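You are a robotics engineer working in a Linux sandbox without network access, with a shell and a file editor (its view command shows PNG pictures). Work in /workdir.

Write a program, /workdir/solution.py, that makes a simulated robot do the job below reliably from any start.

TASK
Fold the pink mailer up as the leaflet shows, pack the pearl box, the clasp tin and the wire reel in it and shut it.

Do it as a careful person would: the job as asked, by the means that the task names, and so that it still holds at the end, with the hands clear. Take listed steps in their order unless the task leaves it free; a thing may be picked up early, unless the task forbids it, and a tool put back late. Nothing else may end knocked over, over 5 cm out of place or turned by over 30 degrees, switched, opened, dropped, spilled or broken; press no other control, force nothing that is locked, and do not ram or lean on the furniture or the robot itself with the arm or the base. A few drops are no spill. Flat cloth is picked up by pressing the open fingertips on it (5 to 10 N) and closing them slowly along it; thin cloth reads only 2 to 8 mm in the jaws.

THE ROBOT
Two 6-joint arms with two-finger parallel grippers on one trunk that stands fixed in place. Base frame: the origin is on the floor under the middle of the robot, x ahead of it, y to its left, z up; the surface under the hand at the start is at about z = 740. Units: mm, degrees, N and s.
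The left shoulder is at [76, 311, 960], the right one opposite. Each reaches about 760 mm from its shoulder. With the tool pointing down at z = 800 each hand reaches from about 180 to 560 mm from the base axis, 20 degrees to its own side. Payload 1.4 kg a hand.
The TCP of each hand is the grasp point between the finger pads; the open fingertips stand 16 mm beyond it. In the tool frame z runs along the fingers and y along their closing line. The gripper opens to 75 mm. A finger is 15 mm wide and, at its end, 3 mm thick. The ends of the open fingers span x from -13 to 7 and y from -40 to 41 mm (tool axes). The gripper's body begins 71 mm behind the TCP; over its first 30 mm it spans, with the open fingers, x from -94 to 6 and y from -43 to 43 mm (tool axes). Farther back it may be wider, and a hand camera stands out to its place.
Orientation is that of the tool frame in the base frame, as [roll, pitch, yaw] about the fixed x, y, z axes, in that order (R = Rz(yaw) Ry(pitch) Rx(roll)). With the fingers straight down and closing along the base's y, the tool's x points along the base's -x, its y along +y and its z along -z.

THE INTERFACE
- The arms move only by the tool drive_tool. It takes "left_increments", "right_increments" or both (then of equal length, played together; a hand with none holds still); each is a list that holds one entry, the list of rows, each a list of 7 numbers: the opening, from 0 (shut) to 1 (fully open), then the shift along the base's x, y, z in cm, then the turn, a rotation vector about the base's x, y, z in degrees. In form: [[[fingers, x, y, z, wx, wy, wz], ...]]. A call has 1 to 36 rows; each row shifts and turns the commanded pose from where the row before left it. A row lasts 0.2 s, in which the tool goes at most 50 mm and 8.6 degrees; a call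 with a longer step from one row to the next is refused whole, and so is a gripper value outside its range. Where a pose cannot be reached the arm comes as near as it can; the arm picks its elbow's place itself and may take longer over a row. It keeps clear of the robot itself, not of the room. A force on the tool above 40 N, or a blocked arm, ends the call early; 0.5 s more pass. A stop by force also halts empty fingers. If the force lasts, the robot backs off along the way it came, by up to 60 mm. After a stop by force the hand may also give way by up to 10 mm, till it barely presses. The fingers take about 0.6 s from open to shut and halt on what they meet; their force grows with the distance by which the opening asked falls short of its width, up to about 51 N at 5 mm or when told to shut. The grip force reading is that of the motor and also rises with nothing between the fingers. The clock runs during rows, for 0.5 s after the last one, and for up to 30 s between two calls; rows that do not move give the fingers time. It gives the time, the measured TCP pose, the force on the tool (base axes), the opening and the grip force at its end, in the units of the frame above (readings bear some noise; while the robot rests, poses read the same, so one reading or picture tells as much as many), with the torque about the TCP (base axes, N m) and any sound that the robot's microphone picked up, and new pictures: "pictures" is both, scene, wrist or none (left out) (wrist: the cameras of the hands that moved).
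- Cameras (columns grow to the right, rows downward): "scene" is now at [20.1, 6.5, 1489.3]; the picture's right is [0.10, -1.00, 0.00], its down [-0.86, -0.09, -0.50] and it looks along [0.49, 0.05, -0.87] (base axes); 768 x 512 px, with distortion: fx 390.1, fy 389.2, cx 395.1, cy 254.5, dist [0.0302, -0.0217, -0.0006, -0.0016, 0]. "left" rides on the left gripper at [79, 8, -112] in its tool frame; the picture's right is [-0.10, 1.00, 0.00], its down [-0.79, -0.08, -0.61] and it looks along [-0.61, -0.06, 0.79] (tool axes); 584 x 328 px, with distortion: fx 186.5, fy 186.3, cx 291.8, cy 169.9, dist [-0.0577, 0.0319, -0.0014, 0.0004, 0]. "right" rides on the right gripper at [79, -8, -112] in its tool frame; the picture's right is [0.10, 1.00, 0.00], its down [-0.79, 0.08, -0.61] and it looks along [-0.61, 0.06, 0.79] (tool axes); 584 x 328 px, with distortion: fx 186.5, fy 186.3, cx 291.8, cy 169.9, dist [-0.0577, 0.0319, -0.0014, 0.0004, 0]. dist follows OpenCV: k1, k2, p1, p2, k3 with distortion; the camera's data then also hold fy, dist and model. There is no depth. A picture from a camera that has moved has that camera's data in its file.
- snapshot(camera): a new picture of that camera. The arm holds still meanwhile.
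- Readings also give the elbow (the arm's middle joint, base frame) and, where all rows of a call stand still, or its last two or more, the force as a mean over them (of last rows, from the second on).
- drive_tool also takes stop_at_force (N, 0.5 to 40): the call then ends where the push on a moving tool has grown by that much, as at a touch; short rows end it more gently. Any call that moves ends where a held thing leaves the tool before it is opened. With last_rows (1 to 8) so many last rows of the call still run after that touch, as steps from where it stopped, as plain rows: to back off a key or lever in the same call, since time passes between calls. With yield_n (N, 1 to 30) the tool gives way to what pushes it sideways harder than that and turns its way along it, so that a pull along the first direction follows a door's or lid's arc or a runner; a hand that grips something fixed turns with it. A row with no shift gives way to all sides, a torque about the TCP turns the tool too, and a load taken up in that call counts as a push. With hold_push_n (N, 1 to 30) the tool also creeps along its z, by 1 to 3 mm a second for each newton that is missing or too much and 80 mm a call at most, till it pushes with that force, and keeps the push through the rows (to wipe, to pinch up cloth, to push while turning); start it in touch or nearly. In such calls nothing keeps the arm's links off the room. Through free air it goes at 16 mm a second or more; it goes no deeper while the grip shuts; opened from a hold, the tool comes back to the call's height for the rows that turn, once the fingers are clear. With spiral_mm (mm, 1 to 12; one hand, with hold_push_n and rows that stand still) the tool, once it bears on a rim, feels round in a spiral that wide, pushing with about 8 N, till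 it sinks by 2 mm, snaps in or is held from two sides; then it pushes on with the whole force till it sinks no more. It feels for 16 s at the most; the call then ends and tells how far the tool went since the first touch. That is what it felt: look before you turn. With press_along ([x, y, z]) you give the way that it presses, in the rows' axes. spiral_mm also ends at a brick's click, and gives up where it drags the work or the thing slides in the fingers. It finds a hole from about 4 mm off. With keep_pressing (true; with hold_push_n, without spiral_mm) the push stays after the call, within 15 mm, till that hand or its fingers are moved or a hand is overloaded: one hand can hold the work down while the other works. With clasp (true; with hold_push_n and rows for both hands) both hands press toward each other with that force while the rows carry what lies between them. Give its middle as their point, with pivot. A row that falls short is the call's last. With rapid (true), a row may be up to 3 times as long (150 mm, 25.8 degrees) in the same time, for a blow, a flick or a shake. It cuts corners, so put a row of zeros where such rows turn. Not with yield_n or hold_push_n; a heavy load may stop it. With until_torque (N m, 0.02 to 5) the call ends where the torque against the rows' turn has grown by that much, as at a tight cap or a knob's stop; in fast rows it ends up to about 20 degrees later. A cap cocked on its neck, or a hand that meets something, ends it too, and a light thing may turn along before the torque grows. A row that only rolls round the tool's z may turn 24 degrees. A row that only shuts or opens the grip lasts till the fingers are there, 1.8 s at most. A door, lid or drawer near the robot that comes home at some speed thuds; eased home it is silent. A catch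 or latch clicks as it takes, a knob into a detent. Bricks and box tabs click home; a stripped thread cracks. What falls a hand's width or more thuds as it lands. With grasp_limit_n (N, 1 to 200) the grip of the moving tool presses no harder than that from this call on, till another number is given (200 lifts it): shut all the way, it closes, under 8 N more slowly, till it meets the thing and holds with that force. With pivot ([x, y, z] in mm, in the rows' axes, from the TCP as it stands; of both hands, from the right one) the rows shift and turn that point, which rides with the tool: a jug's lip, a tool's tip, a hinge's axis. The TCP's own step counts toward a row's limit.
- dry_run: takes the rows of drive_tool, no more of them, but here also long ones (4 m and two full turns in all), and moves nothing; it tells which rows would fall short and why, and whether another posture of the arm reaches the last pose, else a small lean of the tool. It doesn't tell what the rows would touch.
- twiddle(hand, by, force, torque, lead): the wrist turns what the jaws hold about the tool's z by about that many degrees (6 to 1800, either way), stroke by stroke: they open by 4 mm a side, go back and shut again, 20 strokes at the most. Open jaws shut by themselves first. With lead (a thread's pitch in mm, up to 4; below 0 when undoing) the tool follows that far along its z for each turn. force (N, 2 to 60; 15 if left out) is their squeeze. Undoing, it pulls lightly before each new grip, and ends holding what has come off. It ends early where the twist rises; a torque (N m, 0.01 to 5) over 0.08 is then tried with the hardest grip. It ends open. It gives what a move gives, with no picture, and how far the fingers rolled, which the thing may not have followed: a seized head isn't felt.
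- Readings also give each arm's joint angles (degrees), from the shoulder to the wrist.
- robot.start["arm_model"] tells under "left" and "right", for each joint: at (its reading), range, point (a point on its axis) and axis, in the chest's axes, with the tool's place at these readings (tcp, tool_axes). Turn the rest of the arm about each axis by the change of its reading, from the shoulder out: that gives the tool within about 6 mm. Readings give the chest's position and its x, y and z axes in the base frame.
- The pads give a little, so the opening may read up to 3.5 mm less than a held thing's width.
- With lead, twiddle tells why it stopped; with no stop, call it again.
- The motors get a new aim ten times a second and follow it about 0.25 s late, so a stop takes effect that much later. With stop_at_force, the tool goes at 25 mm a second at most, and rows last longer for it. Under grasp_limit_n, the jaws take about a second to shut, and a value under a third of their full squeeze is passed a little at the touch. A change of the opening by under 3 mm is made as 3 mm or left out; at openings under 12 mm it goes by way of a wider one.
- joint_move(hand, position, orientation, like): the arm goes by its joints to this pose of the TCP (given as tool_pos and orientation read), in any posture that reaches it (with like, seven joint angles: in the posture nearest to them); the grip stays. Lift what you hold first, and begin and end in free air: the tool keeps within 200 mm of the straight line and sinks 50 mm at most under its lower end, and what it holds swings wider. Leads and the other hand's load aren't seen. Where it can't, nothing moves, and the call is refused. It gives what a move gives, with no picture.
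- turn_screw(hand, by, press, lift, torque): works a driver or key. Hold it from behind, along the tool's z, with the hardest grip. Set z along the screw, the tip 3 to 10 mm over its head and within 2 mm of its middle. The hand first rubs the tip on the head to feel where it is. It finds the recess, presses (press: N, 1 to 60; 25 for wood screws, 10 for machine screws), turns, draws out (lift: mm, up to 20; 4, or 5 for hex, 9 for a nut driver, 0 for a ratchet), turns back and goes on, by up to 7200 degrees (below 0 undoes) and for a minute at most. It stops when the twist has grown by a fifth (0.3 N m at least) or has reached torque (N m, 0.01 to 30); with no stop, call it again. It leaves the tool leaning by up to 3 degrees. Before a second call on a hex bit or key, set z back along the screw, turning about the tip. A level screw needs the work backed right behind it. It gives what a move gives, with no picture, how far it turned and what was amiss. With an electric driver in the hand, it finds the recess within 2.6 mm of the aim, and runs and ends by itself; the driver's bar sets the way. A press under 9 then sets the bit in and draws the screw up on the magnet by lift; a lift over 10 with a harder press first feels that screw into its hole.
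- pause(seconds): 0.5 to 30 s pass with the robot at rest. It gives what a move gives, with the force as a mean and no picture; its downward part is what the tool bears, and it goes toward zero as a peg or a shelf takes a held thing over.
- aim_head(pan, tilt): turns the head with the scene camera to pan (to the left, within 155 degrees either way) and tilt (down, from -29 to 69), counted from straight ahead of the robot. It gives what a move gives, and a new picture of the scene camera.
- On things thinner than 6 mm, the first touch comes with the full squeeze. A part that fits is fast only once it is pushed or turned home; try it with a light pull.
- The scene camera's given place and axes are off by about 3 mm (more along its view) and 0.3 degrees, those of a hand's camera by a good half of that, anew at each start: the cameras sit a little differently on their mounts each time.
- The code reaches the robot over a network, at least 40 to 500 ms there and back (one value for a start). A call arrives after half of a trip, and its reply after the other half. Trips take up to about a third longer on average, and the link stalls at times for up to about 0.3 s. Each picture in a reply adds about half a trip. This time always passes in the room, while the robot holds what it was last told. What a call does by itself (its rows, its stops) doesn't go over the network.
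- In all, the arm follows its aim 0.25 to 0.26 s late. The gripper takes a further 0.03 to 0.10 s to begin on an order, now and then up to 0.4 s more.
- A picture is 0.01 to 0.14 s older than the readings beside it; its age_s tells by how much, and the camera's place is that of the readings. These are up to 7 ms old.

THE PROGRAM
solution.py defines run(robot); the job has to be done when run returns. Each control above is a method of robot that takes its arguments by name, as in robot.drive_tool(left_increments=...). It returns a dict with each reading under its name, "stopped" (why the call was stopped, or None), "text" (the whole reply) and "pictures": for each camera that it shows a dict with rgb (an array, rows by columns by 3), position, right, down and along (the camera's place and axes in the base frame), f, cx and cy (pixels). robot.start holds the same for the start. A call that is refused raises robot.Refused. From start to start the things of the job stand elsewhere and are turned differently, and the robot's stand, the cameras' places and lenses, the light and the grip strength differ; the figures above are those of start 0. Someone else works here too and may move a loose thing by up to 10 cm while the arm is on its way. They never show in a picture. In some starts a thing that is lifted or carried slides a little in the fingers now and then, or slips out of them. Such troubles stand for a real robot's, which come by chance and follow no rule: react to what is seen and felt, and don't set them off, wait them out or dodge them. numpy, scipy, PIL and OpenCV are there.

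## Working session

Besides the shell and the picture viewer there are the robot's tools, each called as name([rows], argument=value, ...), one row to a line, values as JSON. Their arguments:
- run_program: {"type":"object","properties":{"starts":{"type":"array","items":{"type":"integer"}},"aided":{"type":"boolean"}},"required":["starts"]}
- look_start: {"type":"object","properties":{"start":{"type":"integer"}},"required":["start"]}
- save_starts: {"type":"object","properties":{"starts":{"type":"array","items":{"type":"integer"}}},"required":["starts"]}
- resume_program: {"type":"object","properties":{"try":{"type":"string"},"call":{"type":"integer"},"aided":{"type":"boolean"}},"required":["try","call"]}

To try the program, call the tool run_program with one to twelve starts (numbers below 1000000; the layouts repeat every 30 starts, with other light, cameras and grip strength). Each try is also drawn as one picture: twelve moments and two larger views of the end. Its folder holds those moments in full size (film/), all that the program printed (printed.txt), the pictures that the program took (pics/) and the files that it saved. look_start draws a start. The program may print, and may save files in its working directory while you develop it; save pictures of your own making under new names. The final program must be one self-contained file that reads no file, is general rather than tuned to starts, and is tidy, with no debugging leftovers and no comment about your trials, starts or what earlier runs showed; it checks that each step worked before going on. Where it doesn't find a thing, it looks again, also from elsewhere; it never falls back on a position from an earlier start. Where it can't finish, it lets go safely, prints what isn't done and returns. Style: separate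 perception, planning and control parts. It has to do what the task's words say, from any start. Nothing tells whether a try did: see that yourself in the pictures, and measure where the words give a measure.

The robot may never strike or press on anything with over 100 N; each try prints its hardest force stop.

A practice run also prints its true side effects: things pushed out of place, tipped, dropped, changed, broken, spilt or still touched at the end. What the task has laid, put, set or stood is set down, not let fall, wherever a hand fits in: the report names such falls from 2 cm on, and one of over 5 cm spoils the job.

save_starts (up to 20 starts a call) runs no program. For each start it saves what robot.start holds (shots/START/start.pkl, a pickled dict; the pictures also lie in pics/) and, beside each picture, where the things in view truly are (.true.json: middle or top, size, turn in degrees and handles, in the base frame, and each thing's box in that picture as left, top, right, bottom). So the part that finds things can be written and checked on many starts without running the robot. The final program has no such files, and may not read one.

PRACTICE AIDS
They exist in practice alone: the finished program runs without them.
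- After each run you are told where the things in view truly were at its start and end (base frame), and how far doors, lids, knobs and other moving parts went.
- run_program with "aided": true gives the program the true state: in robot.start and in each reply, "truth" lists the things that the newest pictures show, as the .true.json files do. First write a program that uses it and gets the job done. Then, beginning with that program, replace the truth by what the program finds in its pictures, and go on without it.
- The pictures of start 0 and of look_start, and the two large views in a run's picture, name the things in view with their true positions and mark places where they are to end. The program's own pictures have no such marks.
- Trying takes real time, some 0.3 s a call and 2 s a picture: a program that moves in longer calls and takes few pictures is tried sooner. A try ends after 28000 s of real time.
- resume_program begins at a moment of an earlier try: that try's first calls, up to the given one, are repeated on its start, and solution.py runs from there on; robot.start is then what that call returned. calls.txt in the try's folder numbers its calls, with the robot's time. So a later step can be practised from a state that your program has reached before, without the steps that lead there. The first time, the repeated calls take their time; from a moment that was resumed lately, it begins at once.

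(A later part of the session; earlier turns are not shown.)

```bash
cd /workdir && ls && ls dev src && wc -l src/*.py dev/*.py && cat src/a_geom.py src/b_arm.py
```

```text
__pycache__
dev
geo0.py
ortho0.py
pics
runs
shots
solution.py
src
start0
dev:
c1.py
c2.py
c3.py
c4.py
c5.py
c6.py
c7.py
cal.pkl
calib.txt
cam.py
clear.py
e1.py
e10.py
e11.py
e12.py
e13.py
e2.py
e3.py
e4.py
e5.py
e6.py
e7.py
e8.py
e9.py
flat.py
h.py
kin.py
last.sh
lib0.py
lib1.py
mk.sh
model.py
mont.py
off.py
steps.py
t.py
t1.py
t2.py
t3.py
t4.py
t5.py

src:
a_geom.py
b_arm.py
c_mailer.py
f_control.py
   93 src/a_geom.py
  102 src/b_arm.py
   88 src/c_mailer.py
  175 src/f_control.py
   38 dev/c1.py
   40 dev/c2.py
   43 dev/c3.py
    9 dev/c4.py
   18 dev/c5.py
    8 dev/c6.py
   13 dev/c7.py
   17 dev/cam.py
   65 dev/clear.py
   19 dev/e1.py
   15 dev/e10.py
   29 dev/e11.py
   19 dev/e12.py
   18 dev/e13.py
   18 dev/e2.py
   17 dev/e3.py
   16 dev/e4.py
   18 dev/e5.py
   13 dev/e6.py
    9 dev/e7.py
   18 dev/e8.py
    9 dev/e9.py
   44 dev/flat.py
   56 dev/h.py
   28 dev/kin.py
   67 dev/lib0.py
   24 dev/lib1.py
   30 dev/model.py
   14 dev/mont.py
    5 dev/off.py
   33 dev/steps.py
    5 dev/t.py
   14 dev/t1.py
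    9 dev/t2.py
   21 dev/t3.py
   66 dev/t4.py
   18 dev/t5.py
 1361 total
"""Folds a roll-end mailer from its flat blank, packs three things in it and shuts it.

Parts: geometry and models, perception, planning, control, and the job itself.
Units are mm, degrees and N. The mailer's own frame has X to the right of someone
who faces its front wall, Y towards the lid and Z up from the table.
"""
from dataclasses import dataclass, field, replace

import cv2
import numpy as np
from scipy.ndimage import map_coordinates
from scipy.optimize import least_squares
from scipy.spatial.transform import Rotation

TABLE_Z = 740.0
LEFT, RIGHT = "left", "right"
SIDES = (LEFT, RIGHT)
SIGN = {LEFT: -1, RIGHT: 1}
OTHER = {LEFT: RIGHT, RIGHT: LEFT}
EX, EY, EZ = np.eye(3)


class Failure(Exception):
    """A step of the job cannot be finished."""


# ======================================================================================
# Geometry
# ======================================================================================

def vec(*values):
    return np.array(values, float)


def unit(v):
    v = np.asarray(v, float)
    return v / np.linalg.norm(v)


def sin(degrees):
    return np.sin(np.radians(degrees))


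def cos(degrees):
    return np.cos(np.radians(degrees))


def wrap(degrees, period=360.0):
    return (degrees + period / 2) % period - period / 2


def turn(rotation_vector):
    """Rotation matrix of a rotation vector in degrees."""
    return cv2.Rodrigues(np.radians(np.asarray(rotation_vector, float)))[0]


def turn_vector(matrix):
    return Rotation.from_matrix(matrix).as_rotvec(degrees=True)


def tool_axes(along, camera_side):
    """Tool orientation with the fingers pointing along a direction and the camera to one side."""
    z = unit(along)
    x = unit(np.asarray(camera_side, float) - z * (z @ camera_side))
    return np.column_stack([x, np.cross(z, x), z])


@dataclass
class Pose:
    p: np.ndarray
    R: np.ndarray = field(default_factory=lambda: np.eye(3))

    def __matmul__(self, other):
        return Pose(self.p + self.R @ other.p, self.R @ other.R)

    def inverse(self):
        return Pose(-self.R.T @ self.p, self.R.T)

    def apply(self, points):
        return np.asarray(points, float) @ self.R.T + self.p

    def shifted(self, offset):
        return Pose(self.p + offset, self.R)

    def turned(self, rotation_vector, about):
        R = turn(rotation_vector)
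        return Pose(about + R @ (self.p - about), R @ self.R)

    def towards(self, other, share):
        return Pose(self.p + share * (other.p - self.p),
                    turn(share * turn_vector(other.R @ self.R.T)) @ self.R)


# ======================================================================================
# Model of an arm
# ======================================================================================

JOINT_LOW = vec(-148, -88, 20, -88, 2, -118)
JOINT_HIGH = vec(173, 118, 175, 88, 178, 118)
JOINT_STIFFNESS = vec(80, 80, 80, 10, 10, 10) * 1000 * np.pi / 180    # N mm per degree
JOINT_FRICTION = vec(0.12, 0.37, 0.22, 0.29, 0.27, 0.2)                # degrees of lag
UNSEEN_FLEX = 0.06    # share of a joint's wind-up that lies beyond its motor's reading
UPPER_ARM, FOREARM, WRIST_LINK = 264.0, vec(-60, 0, 245), 74.0
WRIST_TO_TCP = vec(44.2, 0, 166.2)
TCP_TO_TIP = Pose(vec(3, 0, 15))
FULL_GAP = 75.0


class ArmModel:
    """Kinematics of one arm, as its motors read it and as it truly stands.

    The errors are six joint offsets, the shift and tilt of the arm's foot, and the
    shift and tilt of the hand camera on its mount.
    """

    ERROR_SPREAD = vec(1.2, 2, 2.5, 3, 2, 2, 5, 5, 4, 0.8, 0.8, 1.7, 1.7, 2.2, 0.2, 0.2)

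    def __init__(self, side):
        self.sign = SIGN[side]
        self.foot = vec(60, -300 * self.sign, 960)
        self.errors = np.zeros(16)

    def chain(self, q):
        """Points on the six joint axes, the axes, and the TCP's pose."""
        R = turn(EZ * self.sign * q[0])
        shoulder, pitch_axis = self.foot + 20 * R[:, 0], R[:, 1]
        R = R @ turn(EY * q[1])
        elbow = shoulder + UPPER_ARM * R[:, 2]
        R = R @ turn(EY * q[2])
        wrist = elbow + R @ FOREARM
        R = R @ turn(EY * q[3])
        knuckle, swing_axis = wrist + WRIST_LINK * R[:, 2], self.sign * R[:, 0]
        R = R @ turn(EX * self.sign * (q[4] - 90)) @ turn(EZ * self.sign * q[5])
        points = np.array([self.foot, shoulder, elbow, wrist, knuckle, knuckle])
        axes = np.array([self.sign * EZ, pitch_axis, pitch_axis, pitch_axis, swing_axis,
                         self.sign * R[:, 2]])
        return points, axes, Pose(knuckle + R @ WRIST_TO_TCP, R)

    def read_tcp(self, q):
        return self.chain(q)[2]

    def read_joints(self, tcp):
        """Joint angles for a TCP pose as it is read; a pose too far off gives a straight elbow."""
        knuckle = tcp.p - tcp.R @ WRIST_TO_TCP - self.foot
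        heading = np.degrees(np.arctan2(knuckle[1], knuckle[0]))
        plane = turn(EZ * heading)
        along = plane.T @ tcp.R[:, 2]
        pitch = np.degrees(np.arctan2(along[0], along[2])) % 360
        swing = -np.degrees(np.arcsin(np.clip(along[1], -1, 1)))
        wrist = plane.T @ knuckle - 20 * EX - WRIST_LINK * vec(sin(pitch), 0, cos(pitch))
        forearm = np.linalg.norm(FOREARM)
        bend = np.arccos(np.clip((wrist @ wrist - UPPER_ARM ** 2 - forearm ** 2)
                                 / (2 * UPPER_ARM * forearm), -1, 1))
        shoulder = np.degrees(np.arctan2(wrist[0], wrist[2])
                              - np.arctan2(forearm * np.sin(bend), UPPER_ARM + forearm * np.cos(bend)))
        elbow = np.degrees(bend + np.arctan2(-FOREARM[0], FOREARM[2]))
        roll = (plane @ turn(EY * pitch) @ turn(EX * swing)).T @ tcp.R
        return vec(self.sign * heading, shoulder, elbow, pitch - shoulder - elbow,
                   90 + self.sign * swing, self.sign * np.degrees(np.arctan2(roll[1, 0], roll[0, 0])))

    def footing(self, errors):
        tilt = turn([errors[9], errors[10], 0])
        return Pose(self.foot + errors[6:9] - tilt @ self.foot, tilt)

    def tip(self, q, errors=None):
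        """True pose of the point between the fingertips at these joint readings."""
        errors = self.errors if errors is None else errors
        return self.footing(errors) @ self.read_tcp(q + errors[:6]) @ TCP_TO_TIP

    def joints(self, tip):
        """Joint readings at which the fingertips truly have this pose."""
        tcp = self.footing(self.errors).inverse() @ tip @ TCP_TO_TIP.inverse()
        return self.read_joints(tcp) - self.errors[:6]

    def camera(self, q, mount, errors=None):
        """True pose of the hand camera, whose given pose in the tool's frame is mount."""
        errors = self.errors if errors is None else errors
        true_mount = Pose(mount.p + errors[11:14], mount.R @ turn([errors[14], errors[15], 0]))
        return self.tip(q, errors) @ TCP_TO_TIP.inverse() @ true_mount

    def margin(self, tip):
        """Degrees that the joints have left to their limits at this pose."""
        q = self.joints(tip)
        return min((q - JOINT_LOW).min(), (JOINT_HIGH - q).min())

    def jacobian(self, q, point):
        """Shift of a point on the tool (mm) and turn of the tool per degree of each joint."""
        points, axes, _ = self.chain(q)
        return np.vstack([np.radians(np.cross(axes, point - points)).T, axes.T])

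    def wind_up(self, q, force, point):
        """How far the soft joints must be aimed past q to exert this force at this point."""
        return np.degrees(self.jacobian(q, point)[:3].T @ force) / JOINT_STIFFNESS
```

```bash
cd /workdir && cat src/c_mailer.py src/f_control.py
```

```text
# ======================================================================================
# Model of the mailer
# ======================================================================================

CARD = 3.0
HALF_WIDTH, HALF_DEPTH, WALL = 98.2, 56.5, 63.0
FRONT, BACK = "front", "back"
END_SIGN = {FRONT: -1, BACK: 1}


@dataclass
class Panel:
    """A panel of the flat blank: it hangs on its parent by a crease and reaches outward from it."""
    parent: str
    crease: np.ndarray
    outward: np.ndarray
    outline: np.ndarray

    @property
    def axis(self):
        return np.cross(self.outward, EZ)

    @property
    def length(self):
        return ((self.outline - self.crease) @ self.outward).max()


def blank_panels():
    def panel(parent, crease, outward, outline):
        return Panel(parent, vec(*crease, 0), outward, np.array([(x, y, 0.0) for x, y in outline]))

    def mirrored(half):
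        return half + [(-x, y) for x, y in half[::-1]]

    notch = [(11.5 * sin(a), -119.5 + 11.5 * cos(a)) for a in (12, 38, 64, 90)]
    corner = [(63 + 20 * cos(a), 266 + 20 * sin(a)) for a in np.linspace(0, 90, 5)]
    ear = [(95, 58.5), (143, 58.5), (147, 62), (147, 104), (124, 118), (95, 118)]
    panels = {
        "base": panel(None, (0, 0), EY, mirrored([(98.2, -56.5), (98.2, 56.5)])),
        "front wall": panel("base", (0, -56.5), -EY, mirrored(notch + [(95, -119.5), (95, -56.5)])),
        "back wall": panel("base", (0, 56.5), EY, mirrored([(95, 56.5), (95, 119.5)])),
        "lid": panel("back wall", (0, 119.5), EY, mirrored([(87, 119.5), (87, 229)])),
        "tuck": panel("lid", (0, 229), EY, mirrored([(83, 229)] + corner))}
    for side, sign in SIGN.items():
        for name, parent, crease, outline in (
                ("front ear", "front wall", (95, -88), [(x, -y) for x, y in ear[::-1]]),
                ("back ear", "back wall", (95, 88), ear),
                ("outer wall", "base", (98.2, 0),
                 [(98.2, -57.5), (161.2, -57.5), (161.2, 57.5), (98.2, 57.5)]),
                ("wall top", side + " outer wall", (161.2, 0),
                 [(161.2, -57.5), (168.1, -54), (168.1, 54), (161.2, 57.5)]),
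                ("inner wall", side + " wall top", (168.1, 0),
                 [(168.1, -54), (230, -52), (230, 52), (168.1, 54)]),
                ("lid wing", "lid", (87, 190),
                 [(87, 122), (100, 126), (114, 136), (127, 152), (137, 173), (138, 207), (87, 224)])):
            panels[f"{side} {name}"] = panel(parent, (sign * crease[0], crease[1]), sign * EX,
                                             [(sign * x, y) for x, y in outline[::sign]])
    return panels


PANELS = blank_panels()
CREASES = [name for name in PANELS if name != "base"]


@dataclass
class Mailer:
    """Where the mailer lies and how far each crease is folded."""
    frame: Pose
    angles: dict = field(default_factory=lambda: dict.fromkeys(CREASES, 0.0))

    def folded(self, angles):
        return Mailer(self.frame, {**self.angles, **angles})

    def placements(self):
        """For each panel, the pose that takes its middle plane from the blank to the mailer's frame."""
        poses = {"base": Pose(EZ * CARD / 2)}
        for name in CREASES:
            panel = PANELS[name]
            fold = Pose(np.zeros(3)).turned(panel.axis * self.angles[name], panel.crease)
            poses[name] = poses[panel.parent] @ fold
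        return poses

    def face(self, name):
        """A panel's frame: at its crease, x along the crease, y outward, z the way it folds."""
        panel = PANELS[name]
        return self.placements()[name] @ Pose(panel.crease, np.column_stack([panel.axis, panel.outward, EZ]))


# ======================================================================================
# Control
# ======================================================================================

@dataclass
class Goal:
    """Where the fingertips are to be, how far apart, and the force that they are to exert.

    The force acts at `contact`, a point in the frame of the fingertips.
    """
    pose: Pose
    gap: float = 0.0
    force: np.ndarray = field(default_factory=lambda: np.zeros(3))
    contact: np.ndarray = field(default_factory=lambda: np.zeros(3))

    def towards(self, other, share):
        def mix(a, b):
            return a + share * (np.asarray(b, float) - a)
        return Goal(self.pose.towards(other.pose, share), other.gap,
                    mix(self.force, other.force), mix(self.contact, other.contact))

    def seen_from(self, frame):
        """This goal, given in a frame, in the coordinates that the frame is given in."""
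        return replace(self, pose=frame @ self.pose, force=frame.R @ self.force)


class Hand:
    """State of one arm: what it was last told and what it last read."""

    def __init__(self, side, reply):
        self.side = side
        self.model = ArmModel(side)
        self.read(reply)
        self.aim, self.trim = self.q.copy(), np.zeros(6)
        self.goal = Goal(self.tip, self.gap)

    def read(self, reply):
        orientation = Rotation.from_euler("xyz", reply[self.side + "_orientation"], degrees=True)
        self.tcp = Pose(vec(*reply[self.side + "_tool_pos"]), orientation.as_matrix())
        self.q = self.model.read_joints(self.tcp)
        self.gap = min(reply[self.side + "_finger_gap"], FULL_GAP)
        self.force = -vec(*reply[self.side + "_force"])

    @property
    def tip(self):
        return self.model.tip(self.q - UNSEEN_FLEX * (self.aim - self.q))

    def forget_aim(self):
        """After a stop the robot goes on from where it stands, not from where it was sent."""
        self.aim = self.q.copy()
        self.trim = np.zeros(6)
        self.goal = Goal(self.tip, self.goal.gap)

    def aim_for(self, goal):
        q = self.model.joints(goal.pose)
        q = q + (1 + UNSEEN_FLEX) * self.model.wind_up(q, goal.force, goal.pose.apply(goal.contact))
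        return np.clip(q, JOINT_LOW + 2, JOINT_HIGH - 2)


class Motion:
    """Moves the two soft arms along goals for their true fingertips."""

    ROW_TIME, MAX_ROWS = 0.2, 36

    def __init__(self, robot):
        self.robot = robot
        self.hands = {side: Hand(side, robot.start) for side in SIDES}
        self.reply = robot.start

    def __getitem__(self, side):
        return self.hands[side]

    def _rows(self, hand, aims):
        """Rows of drive_tool that lead through these (joint aim, gap) pairs."""
        rows, before = [], hand.model.read_tcp(hand.aim)
        for q, gap in aims:
            after = hand.model.read_tcp(q)
            shift, spin = after.p - before.p, turn_vector(after.R @ before.R.T)
            parts = int(max(np.linalg.norm(shift) / 48, np.linalg.norm(spin) / 8.4)) + 1
            rows += [[float(v) for v in (gap / FULL_GAP, *shift / parts / 10, *spin / parts)]] * parts
            before = after
        return rows

    def _play(self, aims, rest=0, **options):
        rows = {side: self._rows(self[side], aims[side]) for side in aims}
        count = max(len(r) for r in rows.values()) + rest
        for side, r in rows.items():
            r += [[r[-1][0]] + [0.0] * 6] * (count - len(r))
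            self[side].aim = aims[side][-1][0]
        for first in range(0, count, self.MAX_ROWS):
            self.reply = self.robot.drive_tool(
                **{side + "_increments": [r[first:first + self.MAX_ROWS]] for side, r in rows.items()},
                **options)
            for hand in self.hands.values():
                hand.read(self.reply)
            if self.reply["stopped"] or "short" in self.reply["text"]:
                for side in rows:
                    self[side].forget_aim()
                return False
        return True

    def move(self, paths, speed=120.0, rest=0, keep_trim=False, **options):
        """Leads the hands along straight lines through lists of goals, in step with each other."""
        aims = {side: [] for side in paths}
        for index in range(max(len(goals) for goals in paths.values())):
            legs = {side: (self[side].goal, goals[min(index, len(goals) - 1)])
                    for side, goals in paths.items()}
            length = max(max(np.linalg.norm(b.pose.p - a.pose.p),
                             3 * np.linalg.norm(turn_vector(b.pose.R @ a.pose.R.T)),
                             3 * np.linalg.norm(b.force - a.force)) for a, b in legs.values())
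            count = int(length / (speed * self.ROW_TIME)) + 1
            for side, (a, b) in legs.items():
                aims[side] += [(self[side].aim_for(a.towards(b, (k + 1) / count)), b.gap)
                               for k in range(count)]
                self[side].goal = b
        for side, path in aims.items():
            hand, old_trim = self[side], self[side].trim
            if not keep_trim:
                last_leg = path[-1][0] - (path[-3][0] if len(path) > 2 else hand.aim - old_trim)
                hand.trim = JOINT_FRICTION * np.tanh(last_leg / 0.5)
            aims[side] = [(q + old_trim + (hand.trim - old_trim) * (k + 1) / len(path), gap)
                          for k, (q, gap) in enumerate(path)]
        return self._play(aims, rest, **options)

    def travel(self, goals, **options):
        """Takes the hands through free air to one goal each, joint by joint."""
        for _ in range(3):
            arrived = self._swing(goals, **options)
            astray = [side for side in goals if np.abs(self[side].aim - self[side].q).max() > 1.2]
            for side in astray:
                self[side].forget_aim()
            if not arrived or not astray:
                break
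        return arrived

    def _swing(self, goals, **options):
        ends = {side: self[side].aim_for(goal) for side, goal in goals.items()}
        count = int(max(np.linalg.norm((ends[side] - self[side].aim) * vec(1.4, 1.4, 1.3, 1.2, 1, 1))
                        for side in goals) / 7) + 2
        shares = np.linspace(0, 1, count + 1)[1:]
        shares = (shares + shares ** 2 * (3 - 2 * shares)) / 2
        aims = {}
        for side, goal in goals.items():
            hand, way = self[side], ends[side] - self[side].aim
            hand.goal, hand.trim = goal, JOINT_FRICTION * np.tanh(way / 0.5)
            aims[side] = [(hand.aim + s * (way + hand.trim), goal.gap) for s in shares]
        return self._play(aims, **options)

    def settle(self, *sides, tolerance=1.2, tries=3, ignore=None):
        """Trims the aims till the fingertips are at their goals, but for the direction `ignore`."""
        for _ in range(tries):
            aims = {}
            for side in sides:
                hand = self[side]
                tip, goal = hand.tip, hand.goal.pose
                miss, twist = goal.p - tip.p, turn_vector(goal.R @ tip.R.T)
                if ignore is not None:
                    miss = miss - ignore * (miss @ ignore)
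                if np.linalg.norm(miss) > tolerance or np.linalg.norm(twist) > tolerance:
                    step = hand.model.joints(Pose(tip.p + miss, goal.R)) - hand.model.joints(tip)
                    step *= min(1.0, 4.0 / np.abs(step).max())
                    hand.trim = hand.trim + step
                    aims[side] = [(hand.aim + step / 2, hand.goal.gap), (hand.aim + step, hand.goal.gap)]
            if not aims:
                return
            self._play(aims)

    def set_gap(self, gaps, limit=None):
        """Opens or shuts the fingers where the hands stand, and waits for them."""
        for side, gap in gaps.items():
            self[side].goal = replace(self[side].goal, gap=gap)
        options = {} if limit is None else {"grasp_limit_n": limit}
        self._play({side: [(self[side].aim, gap)] for side, gap in gaps.items()}, rest=3, **options)
```

```bash
cd /workdir && cat dev/h.py dev/steps.py dev/mk.sh dev/e12.py dev/last.sh; cat dev/calib.txt
```

```text
import pickle, base64
np.set_printoptions(precision=1, suppress=True, linewidth=200)
def short(n):
    n=n[12:]
    return 'tuck' if 'tuck' in n else n
def abbr(n): return ''.join(w[0] for w in n.split()).upper() if ' ' in n else n
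def things(r):
    t=r.get('truth',[])
    return t['things'] if isinstance(t,dict) else t
class Spy:
    def __init__(s,robot,n=0): s.robot=robot; s.start=robot.start; s.Refused=robot.Refused; s.n=n; s.log=[]; s.tag=''; s.ang={}; s.M=None; s.m=None; s.take(robot.start)
    def take(s,r):
        for x in things(r):
            if x['name']=='pink mailer': s.M=Pose(vec(*x['centre'][:2],740),turn(EZ*x['yaw'])); s.raw=(x['centre'],x['yaw'],x['tilt'])
            elif 'now' in x: s.ang[short(x['name'])]=x['now']
    def __getattr__(s,k):
        def f(**kw):
            r=getattr(s.robot,k)(**kw); s.n+=1; s.take(r)
            s.log.append(dict(n=s.n,tag=s.tag,call=k,r=dict(r),errors={h:s.m[h].model.errors.copy() for h in SIDES} if s.m else None))
            odd=[x for x in r['text'].split('\n') if not x.startswith(('left_','right_','chest','head','time_s','left joints','right joints','stops so far'))]
            if odd and k!='snapshot': print('   !',s.n,' | '.join(odd)[:260])
            return r
        return f
    def save(s): pickle.dump(s.log,open('log.pkl','wb'))
class X:
    """experiment helper, all in the mailer frame"""
    def __init__(s,robot,start=None,state=None):
        s.spy=Spy(robot); s.m=Motion(s.spy); s.spy.m=s.m; s.M=s.spy.M
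        if state:
            d=pickle.loads(base64.b64decode(state)); s.spy.n=d['n']; s.spy.ang=dict(d['ang'],**s.spy.ang); s.M=Pose(*d['M']); s.spy.M=s.spy.M or s.M
            for h in SIDES:
                a=s.m[h]; a.model.errors,a.aim,a.trim,g=d[h]; a.goal=Goal(Pose(g[0],g[1]),*g[2:])
        else:
            for h in SIDES: s.m[h].model.errors=np.array(CALIB[start][h]); s.m[h].forget_aim()
    def ckpt(s,name):
        d=dict(n=s.spy.n,ang=s.spy.ang,M=(s.M.p,s.M.R))
        for h in SIDES: a=s.m[h]; g=a.goal; d[h]=(a.model.errors,a.aim,a.trim,(g.pose.p,g.pose.R,g.gap,g.force,g.contact))
        open(f'ck_{name}.txt','w').write(base64.b64encode(pickle.dumps(d)).decode()); print('CKPT',name,s.spy.n)
    def W(s,h,g):
        w=g.seen_from(s.M); mg=s.m[h].model.margin(w.pose)
        if mg<2: print('   MARGIN',h,g.pose.p,s.m[h].model.joints(w.pose))
        return w
    def move(s,left=None,right=None,**kw): return s.m.move({h:[s.W(h,g) for g in (p if isinstance(p,list) else [p])] for h,p in ((LEFT,left),(RIGHT,right)) if p is not None},**kw)
    def travel(s,left=None,right=None,**kw): return s.m.travel({h:s.W(h,g) for h,g in ((LEFT,left),(RIGHT,right)) if g is not None},**kw)
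    def goal(s,h): return s.m[h].goal.seen_from(s.M.inverse())
    def tip(s,h): return s.M.inverse()@s.m[h].tip
    def sync(s): s.see(); s.M=s.spy.M
    def see(s,*cams):
        for c in cams or ('scene',): s.spy.snapshot(camera=c)
    def show(s,tag,*hs):
        o=f'{s.spy.n} {tag}:'
        for h in hs:
            t=s.tip(h); g=s.goal(h); o+=f' {h[0]} {t.p} e{t.p-g.pose.p} r{turn_vector(t.R@g.pose.R.T)} F{s.M.R.T@s.m[h].force} g{s.m[h].gap}'
        print(o); print('      ',*s.spy.raw,' '.join(f'{abbr(k)}{v:.0f}' for k,v in s.spy.ang.items() if abs(v)>1.5))
def park(x,*hs):
    x.m.travel({h:Goal(Pose(vec(270,-SIGN[h]*400,930),tool_axes(-EZ,-EX)),0) for h in hs})
STARTS= {8: [394.0, -21.0], 27: [449.0, -20.0], 15: [456.0, -76.0]}
def slant(h,azimuth,elevation,roll=0):
    s=SIGN[h]; z=vec(-s*sin(azimuth)*cos(elevation),cos(azimuth)*cos(elevation),-sin(elevation))
    side=vec(-s*cos(azimuth),-sin(azimuth),0); below=vec(s*sin(azimuth)*sin(elevation),-cos(azimuth)*sin(elevation),-cos(elevation))
    return tool_axes(z,below*cos(roll)+side*sin(roll))
def pressing(R,press,most=0.2):
    z=R[:,2]; hor=vec(z[0],z[1],0)/max(-z[2],0.1); n=np.linalg.norm(hor)
    return press*(hor*min(1,most/max(n,1e-6))-EZ)
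def G(p,R,gap=0,force=(0,0,0),contact=(0,0,0)): return Goal(Pose(vec(*p),R),gap,vec(*force),vec(*contact))
def pinch_lift(x,h,edge,out,length,R0,upto=42,press=17,grip=8,off=0,tilt=3,wait=3):
    gap=min(75,length+off+8); mid=edge-out*(length+off-gap/2); axis=np.cross(out,EZ)
    P=Pose(mid,R0).turned(axis*-tilt,mid)
    s=np.sign(P.R[:,1]@-out); B=vec(0,s*gap/2,0)
    x.travel(**{h:Goal(P.shifted(EZ*60),gap)})
    x.move(**{h:Goal(P.shifted(EZ*7),gap)}); x.m.settle(h)
    x.move(**{h:[Goal(P,gap,contact=B),Goal(P,gap,pressing(P.R,press,0.15),B*0.6)]},speed=60,keep_trim=True)
    x.m.set_gap({h:0},limit=grip)
    g=x.m[h].gap; P=Pose(x.tip(h).p,P.R); B=vec(0,s*(g/2+2),0); piv=P.apply(B)
    def at(a,f): Q=P.turned(axis*a,piv); return Goal(Q,0,pressing(Q.R,f,0.15),B)
    x.move(**{h:[at(a,press) for a in np.linspace(0,upto,6)[1:]]},keep_trim=True,speed=70,rest=wait*5); print('pinch',g,x.m[h].gap,x.m[h].force)
    gap=min(75,x.m[h].gap+12); a=upto*0.7; Q=P.turned(axis*a,piv)
    x.move(**{h:[at(a,4),Goal(Q.shifted(EZ*2),gap),Goal(Q.shifted(EZ*5),gap),Goal(Q.shifted(-Q.R[:,2]*30+EZ*10),gap),Goal(Pose(mid+EZ*75,R0),gap)]},keep_trim=True,speed=80)
def hold(x,h,at,R,press=16,gap=0,up=90):
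    P=Pose(vec(*at,3),R)
    x.travel(**{h:Goal(P.shifted(-R[:,2]*up+EZ*30),gap)}); x.move(**{h:[Goal(P.shifted(-R[:,2]*up*0.3+EZ*6),gap),Goal(P.shifted(EZ*6),gap)]}); x.m.settle(h,tolerance=2)
    x.move(**{h:[Goal(P.shifted(-EZ),gap),Goal(P,gap,pressing(R,press,0.1))]},speed=80,keep_trim=True); x.show('hold',h)
def unhold(x,h,up=90):
    P=x.tip(h); g=x.goal(h).gap; x.move(**{h:[Goal(P,g),Goal(P.shifted(EZ*8),g),Goal(P.shifted(-P.R[:,2]*up+EZ*30),g)]},speed=100)
def behind(name,ang,point,R,rest=0,lift=4.5,gap=0,lean=0):
    pan=PANELS[name]; P=Mailer(None).folded(ang).placements()[name]; a=ang[name]
    width=np.ptp(pan.outline@pan.axis); r=(vec(*point,0)-pan.crease)@pan.outward
    f=0.026*width*max(0,a-max(rest,0.52*a))/r
    return Goal(Pose(P.apply(vec(*point,-lift)),R),gap,P.R[:,2]*f+P.R@pan.outward*f*np.tan(np.radians(lean)))
# usage: mk.sh experiment.py [checkpoint file]
cd /workdir
{ cat src/a_geom.py src/b_arm.py src/c_mailer.py src/f_control.py dev/h.py; echo "CALIB=$(cat dev/calib.txt)"; if [ -n "$2" ]; then echo "STATE='$(cat $2)'"; else echo STATE=None; fi; cat dev/steps.py dev/$1; } > solution.py
python3 -m py_compile solution.py
def run(robot):
    x=X(robot,8,STATE)
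    try:
        park(x,LEFT,RIGHT); x.sync()
        pinch_lift(x,RIGHT,vec(147,83,0),EX,52,slant(RIGHT,0,62),42); x.sync()
        pinch_lift(x,RIGHT,vec(147,-83,0),EX,52,slant(RIGHT,0,72),45); x.sync()
        pinch_lift(x,RIGHT,vec(230,0,0),EX,62,slant(RIGHT,0,70),45); park(x,RIGHT); x.sync()
        pinch_lift(x,LEFT,vec(-230,0,0),-EX,62,slant(LEFT,0,70),45); park(x,LEFT); x.sync(); x.show('end'); x.ckpt('pinched')
        h=RIGHT; W='front wall'
        hold(x,LEFT,(0,28),slant(LEFT,80,60,0))
        R=slant(h,85,42,90)
        x.travel(right=G((175,-90,70),R)); x.move(right=G((162,-90,6),R)); x.m.settle(h)
        x.move(right=[G((150,-90,3),R),G((136,-90,4),R),G((115,-92,16),R,0,(-1,0,1)),G((85,-98,20),R,0,(-1,0,2))],speed=60,keep_trim=True); x.see(); x.show('under',h)
        for seq in (((45,75,42),(60,65,45),(75,55,45),(90,45,48)),((105,42,50),(120,40,52),(135,40,55)),((145,40,58),(153,40,60))):
            x.move(right=[behind(W,{W:a},(72,-106.5),slant(h,az,el,90)) for a,az,el in seq],speed=70); x.see(); x.show(f'{seq[-1][0]}',h)
        x.spy.pause(seconds=8); x.see(); x.show('held',h,LEFT)
        x.move(right=[behind(W,{W:a},(72,-106.5),slant(h,40,55,90),rest=88) for a in (135,120,105,90,75)]+[G((100,-90,110),slant(h,60,55,90))],speed=80); x.see(); x.show('off',h)
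        unhold(x,LEFT); park(x,LEFT,RIGHT); x.sync(); x.show('end'); x.ckpt('front')
    finally: x.spy.save()
cd /workdir; cat $(ls -d runs/* | tail -1)/printed.txt | cut -c1-${1:-220}
{8: {'left': [0.38, -0.21, 1.09, -0.14, 0.83, 2.19, 7.23, -0.47, 2.52, 0.89, -0.29, -2.78, 1.42, 0.28, 0.0, 0.0], 'right': [-0.14, 0.16, 0.29, 2.56, -1.42, -1.55, 12.85, 0.02, -2.2, -0.97, -0.63, -0.36, -0.27, -1.94, 0.0, 0.0]}, 27: {'left': [-0.5, -0.41, 1.05, 2.58, -0.32, -1.83, 15.19, -5.53, 1.23, 0.75, 0.09, -2.06, 2.01, -2.71, 0.0, 0.0], 'right': [0.03, 0.43, 0.62, 0.97, -0.04, 0.85, 6.92, -0.37, 0.11, -0.49, -0.64, 0.38, 0.34, -2.34, 0.0, 0.0]}, 15: {'left': [-0.98, 0.39, 0.08, -0.06, -1.88, -1.4, -1.39, -0.87, 2.63, 0.57, -0.12, 0.66, 0.86, -2.91, 0.0, 0.0], 'right': [-0.63, 0.09, 0.82, -1.09, -3.66, 1.8, -0.6, -5.97, -1.57, -0.57, -0.87, -1.95, 1.22, 0.22, 0.0, 0.0]}}
```

```bash
cd /workdir && cat dev/clear.py dev/off.py dev/mont.py dev/cam.py dev/flat.py; ls runs; ls runs/026_start8 runs/026_start8/pics | head -60; cat runs/026_start8/printed.txt | cut -c1-220
```

```text
# offline clearance checker
exec(''.join(open('/workdir/src/'+f).read() for f in ('a_geom.py','b_arm.py','c_mailer.py','f_control.py')))
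np.set_printoptions(precision=0, suppress=True, linewidth=200)
exec(open('/workdir/dev/steps.py').read())
def MM(cx=400,cy=0,yaw=-90): return Pose(vec(cx,cy,740),turn(EZ*yaw))
def _box(x,y,z,st=9):
    g=[np.linspace(a,b,max(2,int((b-a)/st)+2)) for a,b in (x,y,z)]
    P=np.stack(np.meshgrid(*g),-1).reshape(-1,3); m=np.zeros(len(P),bool)
    for k,(a,b) in enumerate((x,y,z)): m|=(P[:,k]==a)|(P[:,k]==b)
    return P[m]
def _cyl(a,b,r,st=12):
    a=vec(*a);b=vec(*b);d=unit(b-a);u=unit(np.cross(d,vec(.3,.5,.81)));v=np.cross(d,u)
    return np.array([a+(b-a)*t+r*(u*cos(p)+v*sin(p)) for t in np.linspace(0,1,int(np.linalg.norm(b-a)/st)+2) for p in np.linspace(0,360,max(4,int(6.3*r/st)),endpoint=False)])
def hand_parts(h,gap):
    def fing(ds):
        F=[]
        for d in ds:
            th=3+d*0.17
            for x in np.linspace(-5-0.95*d,4,int(d/7)+3):
                for y in (0,th):
                    F+=[(x,gap/2+y,-d),(x,-gap/2-y,-d)]
        return np.array(F)
    cy=-8*SIGN[h]
    return dict(tip=fing([0,4,8]),finger=fing(np.linspace(16,87,13)),body=_box((-97,3),(-43,43),(-117,-87)),motor=_cyl((-47,0,-117),(-47,0,-215),31),
                cam=np.vstack([_box((62,92),(cy-13,cy+13),(-150,-124)),_cyl((-20,0,-150),(70,cy,-138),5)]))
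def hand_pts(h,g,M):
    m=ArmModel(h); w=M@g.pose; q=m.joints(w); pts=m.chain(q)[0]; Mi=M.inverse()
    P={k:g.pose.apply(v) for k,v in hand_parts(h,g.gap).items()}
    P['wrist']=Mi.apply(_cyl(pts[4]+0.35*(pts[4]-pts[3]),pts[3]+0.4*(pts[3]-pts[4]),36)); P['fore']=Mi.apply(_cyl(pts[3],pts[3]+0.8*(pts[2]-pts[3]),36,18))
    return P,q
def pdist(P,name,pose):
    L=pose.inverse().apply(P); O=PANELS[name].outline[:,:2]; A=O; B=np.roll(O,-1,0); E=B-A; D=L[:,None,:2]-A
    t=np.clip((D*E).sum(-1)/(E*E).sum(-1),0,1); d=np.linalg.norm(D-t[...,None]*E,axis=-1).min(1)
    ins=(((A[:,1]>L[:,1:2])!=(B[:,1]>L[:,1:2]))&(L[:,:1]<A[:,0]+(L[:,1:2]-A[:,1])*E[:,0]/(E[:,1]+1e-9))).sum(1)%2==1
    d[ins]=0; r=np.hypot(d,L[:,2]).min()-1.5
    z=L[ins,2]
    if len(z) and z.min()<0<z.max() and r<5: r=-min(-z.min(),z.max())
    return r
def check(goals,ang={},M=MM(),tag='',thr=12,quiet=False):
    from scipy.spatial import cKDTree
    pl=Mailer(M).folded(ang).placements(); H={}; out=[]; o=''
    for h,g in goals.items():
        H[h],q=hand_pts(h,g,M); m=ArmModel(h); w=g.seen_from(M); d=1.06*m.wind_up(q,w.force,w.pose.apply(w.contact))
        mg=min(m.margin(w.pose),(q+d-JOINT_LOW).min(),(JOINT_HIGH-q-d).min(),q[2]-35)
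        o+=f' {h[0]} q{q} mg{mg:.0f} wind{np.linalg.norm(m.read_tcp(q).p-m.read_tcp(q+d).p):.0f}'; out.append((mg+5,h[0]+'.joint'))
        for k,P in H[h].items():
            if k=='tip': continue
            if k!='finger': out.append((P[:,2].min(),f'{h[0]}.{k}-table'))
            W=M.apply(P); out.append((np.hypot(np.maximum(W[:,0]-156,0),np.maximum(abs(W[:,2]-886)-7,0)).min(),f'{h[0]}.{k}-plate'))
            for n in PANELS:
                if k=='finger' and pl[n].apply(PANELS[n].outline)[:,2].max()<4: continue
                out.append((pdist(P,n,pl[n])+(5 if k=='finger' else 0),f'{h[0]}.{k}-{n}'))
    if len(H)==2:
        T={k:cKDTree(v) for k,v in H[RIGHT].items()}
        for a,P in H[LEFT].items():
            for b in T: out.append((T[b].query(P)[0].min()-10,f'{a}-{b}'))
    out.sort()
    if not quiet: print(tag,o,'|',', '.join(f'{n} {d:.0f}' for d,n in out if d<thr and 'joint' not in n))
    return out
import itertools
def best(cands,f,n=5):
    res=[]
    for c in cands:
        o=sorted(sum(f(*c),[])); res.append((o[0][0],c,o[:3]))
    for r in sorted(res,key=lambda r:-r[0])[:n]: print(r[1],[(round(a),b) for a,b in r[2]])
exec(''.join(open('/workdir/src/'+f).read() for f in ('a_geom.py','b_arm.py','c_mailer.py','f_control.py'))+open('/workdir/dev/h.py').read()+open('/workdir/dev/steps.py').read())
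def MM(cx=400,cy=0,yaw=-90): return Pose(vec(cx,cy,740),turn(EZ*yaw))
def info(h,g,M=MM(),tag=''):
    m=ArmModel(h); w=g.seen_from(M); q=m.joints(w.pose); d=1.06*m.wind_up(q,w.force,w.pose.apply(w.contact)); a,b=m.read_tcp(q),m.read_tcp(q+d)
    print(tag,'q',q,'wind',d,'dist %.0f ang %.0f'%(np.linalg.norm(a.p-b.p),np.linalg.norm(turn_vector(a.R@b.R.T))),'knuckle',m.chain(q)[0][4],'W',m.chain(q)[0][3])
import sys,glob,cv2,numpy as np
# usage: mont.py run pattern-list cols scale [gamma]
run=glob.glob(f'/workdir/runs/{sys.argv[1]}_*')[0]
fs=[]
for pat in sys.argv[2].split(','): fs+=sorted(glob.glob(f'{run}/pics/{pat}.png'))
cols=int(sys.argv[3]); sc=float(sys.argv[4]); ims=[]
for f in fs:
    im=cv2.imread(f)
    if 'scene' in f: im=cv2.resize(im[150:355,210:575],(584,328),interpolation=cv2.INTER_CUBIC)
    im=cv2.resize(im,None,fx=sc,fy=sc,interpolation=cv2.INTER_CUBIC if sc>1 else cv2.INTER_AREA)
    im=(255*(im/255.)**0.75).astype(np.uint8)
    cv2.putText(im,f.split('/')[-1][:-4],(3,14),0,0.5,(0,255,0),1); ims.append(im)
while len(ims)%cols: ims.append(ims[0]*0)
cv2.imwrite('/workdir/pics/t.png',np.vstack([np.hstack(ims[i:i+cols]) for i in range(0,len(ims),cols)]))
import json,pickle,numpy as np,cv2
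def proj(p,P):
    d=np.asarray(P,float)-np.array(p['position']); x=d@p['right'];y=d@p['down'];z=d@p['along']
    z=np.where(z<1,np.nan,z)
    x=x/z;y=y/z;k1,k2,p1,p2,k3=p['dist'];r=x*x+y*y;f=1+k1*r+k2*r*r+k3*r**3
    f=np.where(r>4.5,np.nan,f)
    return np.stack([p['f']*(x*f+2*p1*x*y+p2*(r+2*x*x))+p['cx'],p['fy']*(y*f+p1*(r+2*y*y)+2*p2*x*y)+p['cy']],-1)
def ray(p,uv):
    K=np.array([[p['f'],0,p['cx']],[0,p['fy'],p['cy']],[0,0,1]])
    n=cv2.undistortPoints(np.array(uv,float).reshape(-1,1,2),K,np.array(p['dist'])).reshape(-1,2)
    return n[:,:1]*p['right']+n[:,1:]*p['down']+p['along']
def onz(p,uv,z):
    d=ray(p,uv); return p['position']+d*((z-p['position'][2])/d[:,2:])
def ortho(p,z=740,xr=(50,950),yr=(-750,750),S=0.5):
    X,Y=np.meshgrid(np.arange(xr[1],xr[0],-1/S),np.arange(yr[1],yr[0],-1/S),indexing='ij')
    uv=np.nan_to_num(proj(p,np.stack([X,Y,0*X+z],-1)),nan=-10).astype(np.float32)
    return cv2.remap(p['rgb'],uv[...,0],uv[...,1],cv2.INTER_LINEAR)
from scipy.optimize import least_squares
from scipy.ndimage import map_coordinates
def mag(im):
    f=np.log(im.astype(np.float32)+4); return f[...,0]+f[...,2]-2*f[...,1]
def outline(step=4):
    pts=[];nr=[]
    for n,(_,_,_,P) in PANELS.items():
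        for a,b in zip(P,np.roll(P,-1,0)):
            L=np.linalg.norm(b-a); k=max(1,int(L/step)); t=(b-a)/L; o=np.array([t[1],-t[0]])
            for s in (np.arange(k)+.5)/k:
                p=a+(b-a)*s
                if not any(cv2.pointPolygonTest(Q[3].astype(np.float32),tuple(map(float,p+o*d)),False)>0 for Q in PANELS.values() for d in (2,4)): pts.append(p);nr.append(o)
    return np.array(pts),np.array(nr)
OP,ON=outline()
def moved(p,x,c):
    Q=rv(x[3:]); q=dict(p)
    for k in ('right','down','along'): q[k]=Q@p[k]
    q['position']=c+Q@(p['position']-c)+x[:3]; return q
def fitcam(p,M,c,draw=None):
    P=M.c+np.c_[OP,np.full(len(OP),3.)]@M.R.T; N=np.c_[ON,0*ON[:,0]]@M.R.T
    im=cv2.GaussianBlur(p['rgb'].astype(np.float32),(0,0),0.6); g=mag(cv2.GaussianBlur(p['rgb'].astype(np.float32),(0,0),1.2)); x=np.zeros(6)
    for rng in (25,15,8,4,3,3):
        q=moved(p,x,c); u=proj(q,P); n=proj(q,P+N*.5)-u; T=proj(q,P+np.cross(N,[0,0,1])*.5)-u
        T/=np.linalg.norm(T,axis=1)[:,None]; n=np.c_[T[:,1],-T[:,0]]*np.sign(n[:,0]*T[:,1]-n[:,1]*T[:,0])[:,None]
        ok=np.nonzero((u[:,0]>5)&(u[:,0]<g.shape[1]-5)&(u[:,1]>5)&(u[:,1]<g.shape[0]-5))[0]
        s=np.arange(-rng-5,rng+5.01,.5); U=u[ok,None]+n[ok,None]*s[None,:,None]
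        G=map_coordinates(g,[U[...,1],U[...,0]],order=1,mode='nearest')
        C=np.stack([map_coordinates(im[...,k],[U[...,1],U[...,0]],order=1,mode='nearest') for k in range(3)],-1)
        I=[];D=[]
        for j in range(len(ok)):
            cr=np.nonzero((G[j,9:-10]>0.2)&(G[j,10:-9]<=0.2))[0]+9
            if not len(cr): continue
            k=cr[np.argmin(abs(s[cr]))]
            a=C[j,k-9:k-5].mean(0);b=C[j,k+6:k+10].mean(0)
            if b[0]<1.2*b[2] or G[j,k-9:k-5].mean()<0.28: continue
            w=((C[j,k-6:k+7]-b)@(a-b))/((a-b)@(a-b)); d=np.abs(C[j,k-6:k+7]-a).sum(1)/np.abs(a-b).sum()
            e=np.nonzero(d>0.5)[0]
            if not len(e) or e[0]==0: continue
            e=e[0]; I.append(ok[j]); D.append(s[k-6+e-1]+.5*(0.5-d[e-1])/(d[e]-d[e-1]))
        I=np.array(I);Y=u[I]+n[I]*np.array(D)[:,None]
        f=lambda x: np.r_[np.nan_to_num(((proj(moved(p,x,c),P[I])-Y)*n[I]).sum(1)),x/[10,10,10,5,5,5]]
        x=least_squares(f,x,loss='cauchy',f_scale=max(.5,rng/8)).x
    r=f(x)[:-6]
    return x,len(I),np.median(abs(r)),moved(p,x,c)
003_start8
004_start8
005_start8
006_start8
007_start8
008_start6
009_start8
010_start6
011_start8
012_start15
012_start27
012_start8
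013_start8
014_start8
015_start8
016_start8
017_start8
018_start8
019_start8
020_start8
021_start8
022_start8
023_start8
024_start8
025_start15
025_start27
025_start8
026_start8
027_start8
runs/026_start8:
calls.txt
ck_front.txt
ck_pinched.txt
film
film.png
log.pkl
pics
printed.txt
solution.py

runs/026_start8/pics:
000_left.json
000_left.png
000_right.json
000_right.png
000_scene.json
000_scene.png
002_scene.json
002_scene.png
014_scene.json
014_scene.png
026_scene.json
026_scene.png
042_scene.json
042_scene.png
054_scene.json
054_scene.png
064_scene.json
064_scene.png
066_scene.json
066_scene.png
068_scene.json
068_scene.png
070_scene.json
070_scene.png
073_scene.json
073_scene.png
075_scene.json
075_scene.png
079_scene.json
079_scene.png
pinch 49.7 42.0 [  1.9  -0.6 -18.3]
   ! 17 right hand out of reach, approached as far as the arm can: row 5 (row 5: the arm would meet the robot's body; short by 6.0 mm and 1.0 degrees)
   ! 19 right hand out of reach, approached as far as the arm can: row 1 (row 1: the arm would meet the robot's body; short by 10.0 mm and 3.0 degrees)
pinch 40.3 40.3 [ 0.3  1.2 -7.8]
   ! 20 right hand out of reach, approached as far as the arm can: row 1 (row 1: the arm would meet the robot's body; short by 2.0 mm and 4.0 degrees)
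pinch 57.0 50.8 [  1.5  -1.5 -17.6]
pinch 52.8 52.8 [  2.8   1.  -18.9]
41 end:
       [393.0, -23.0, 742.0] -88.0 0 RIW16 RBE15 LIW16
CKPT pinched 41
44 hold: l [ 1.5 27.9  5.2] e[ 1.5 -0.1  2.2] r[ 0.2  0.1 -0.2] F[  2.9   0.7 -17.5] g0.0
       [393.0, -23.0, 741.0] -88.0 0 RIW16 RBE15 LIW16
49 under: r [ 79.  -98.7  25.1] e[-6.  -0.7  5.1] r[-0.3  2.5  0.1] F[-0.8 -2.1  1.8] g0.0
       [397.0, -17.0, 741.0] -92.0 0 RIW16 RBE15 LIW16
51 90: r [ 72.7 -28.   72.6] e[ 0.7 33.  21.1] r[ 7.2  0.5 -3.1] F[-0.3 -0.8  0.6] g0.0
       [397.0, -17.0, 741.0] -92.0 0 RIW16 RBE15 LIW16
53 135: r [85.6 -6.6 39.9] e[13.6 17.7 -0.1] r[ 3.3 -2.7 -3. ] F[-0.5  2.5 -1.7] g0.0
       [397.0, -17.0, 741.0] -92.0 0 RIW16 RBE15 LIW16
55 153: r [ 90.4 -12.9  16.4] e[ 18.4   1.1 -11.8] r[ 0.2 -4.3 -2.3] F[-0.1 -0.8 -2.3] g0.0
       [397.0, -17.0, 741.0] -92.0 0 RIW16 RBE15 LIW16
57 held: r [ 90.4 -12.9  16.4] e[ 18.4   1.1 -11.8] r[ 0.2 -4.3 -2.3] F[-0.1 -0.8 -2.3] g0.0 l [-2.2 31.8  5.6] e[-2.2  3.8  2.6] r[0.3 0.2 0.4] F[  1.5   1.2 -18. ] g0.0
       [397.0, -17.0, 741.0] -92.0 0 RIW16 RBE15 LIW16
59 off: r [ 99.5 -88.9 111.7] e[-0.5  1.1  1.7] r[ 0.3  0.4 -0.1] F[0.3 0.3 2. ] g0.0
       [397.0, -17.0, 741.0] -92.0 0 RIW16 RBE15 LIW16
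62 end:
       [397.0, -17.0, 741.0] -92.0 0 RIW16 RBE15 LIW16
CKPT front 62
```

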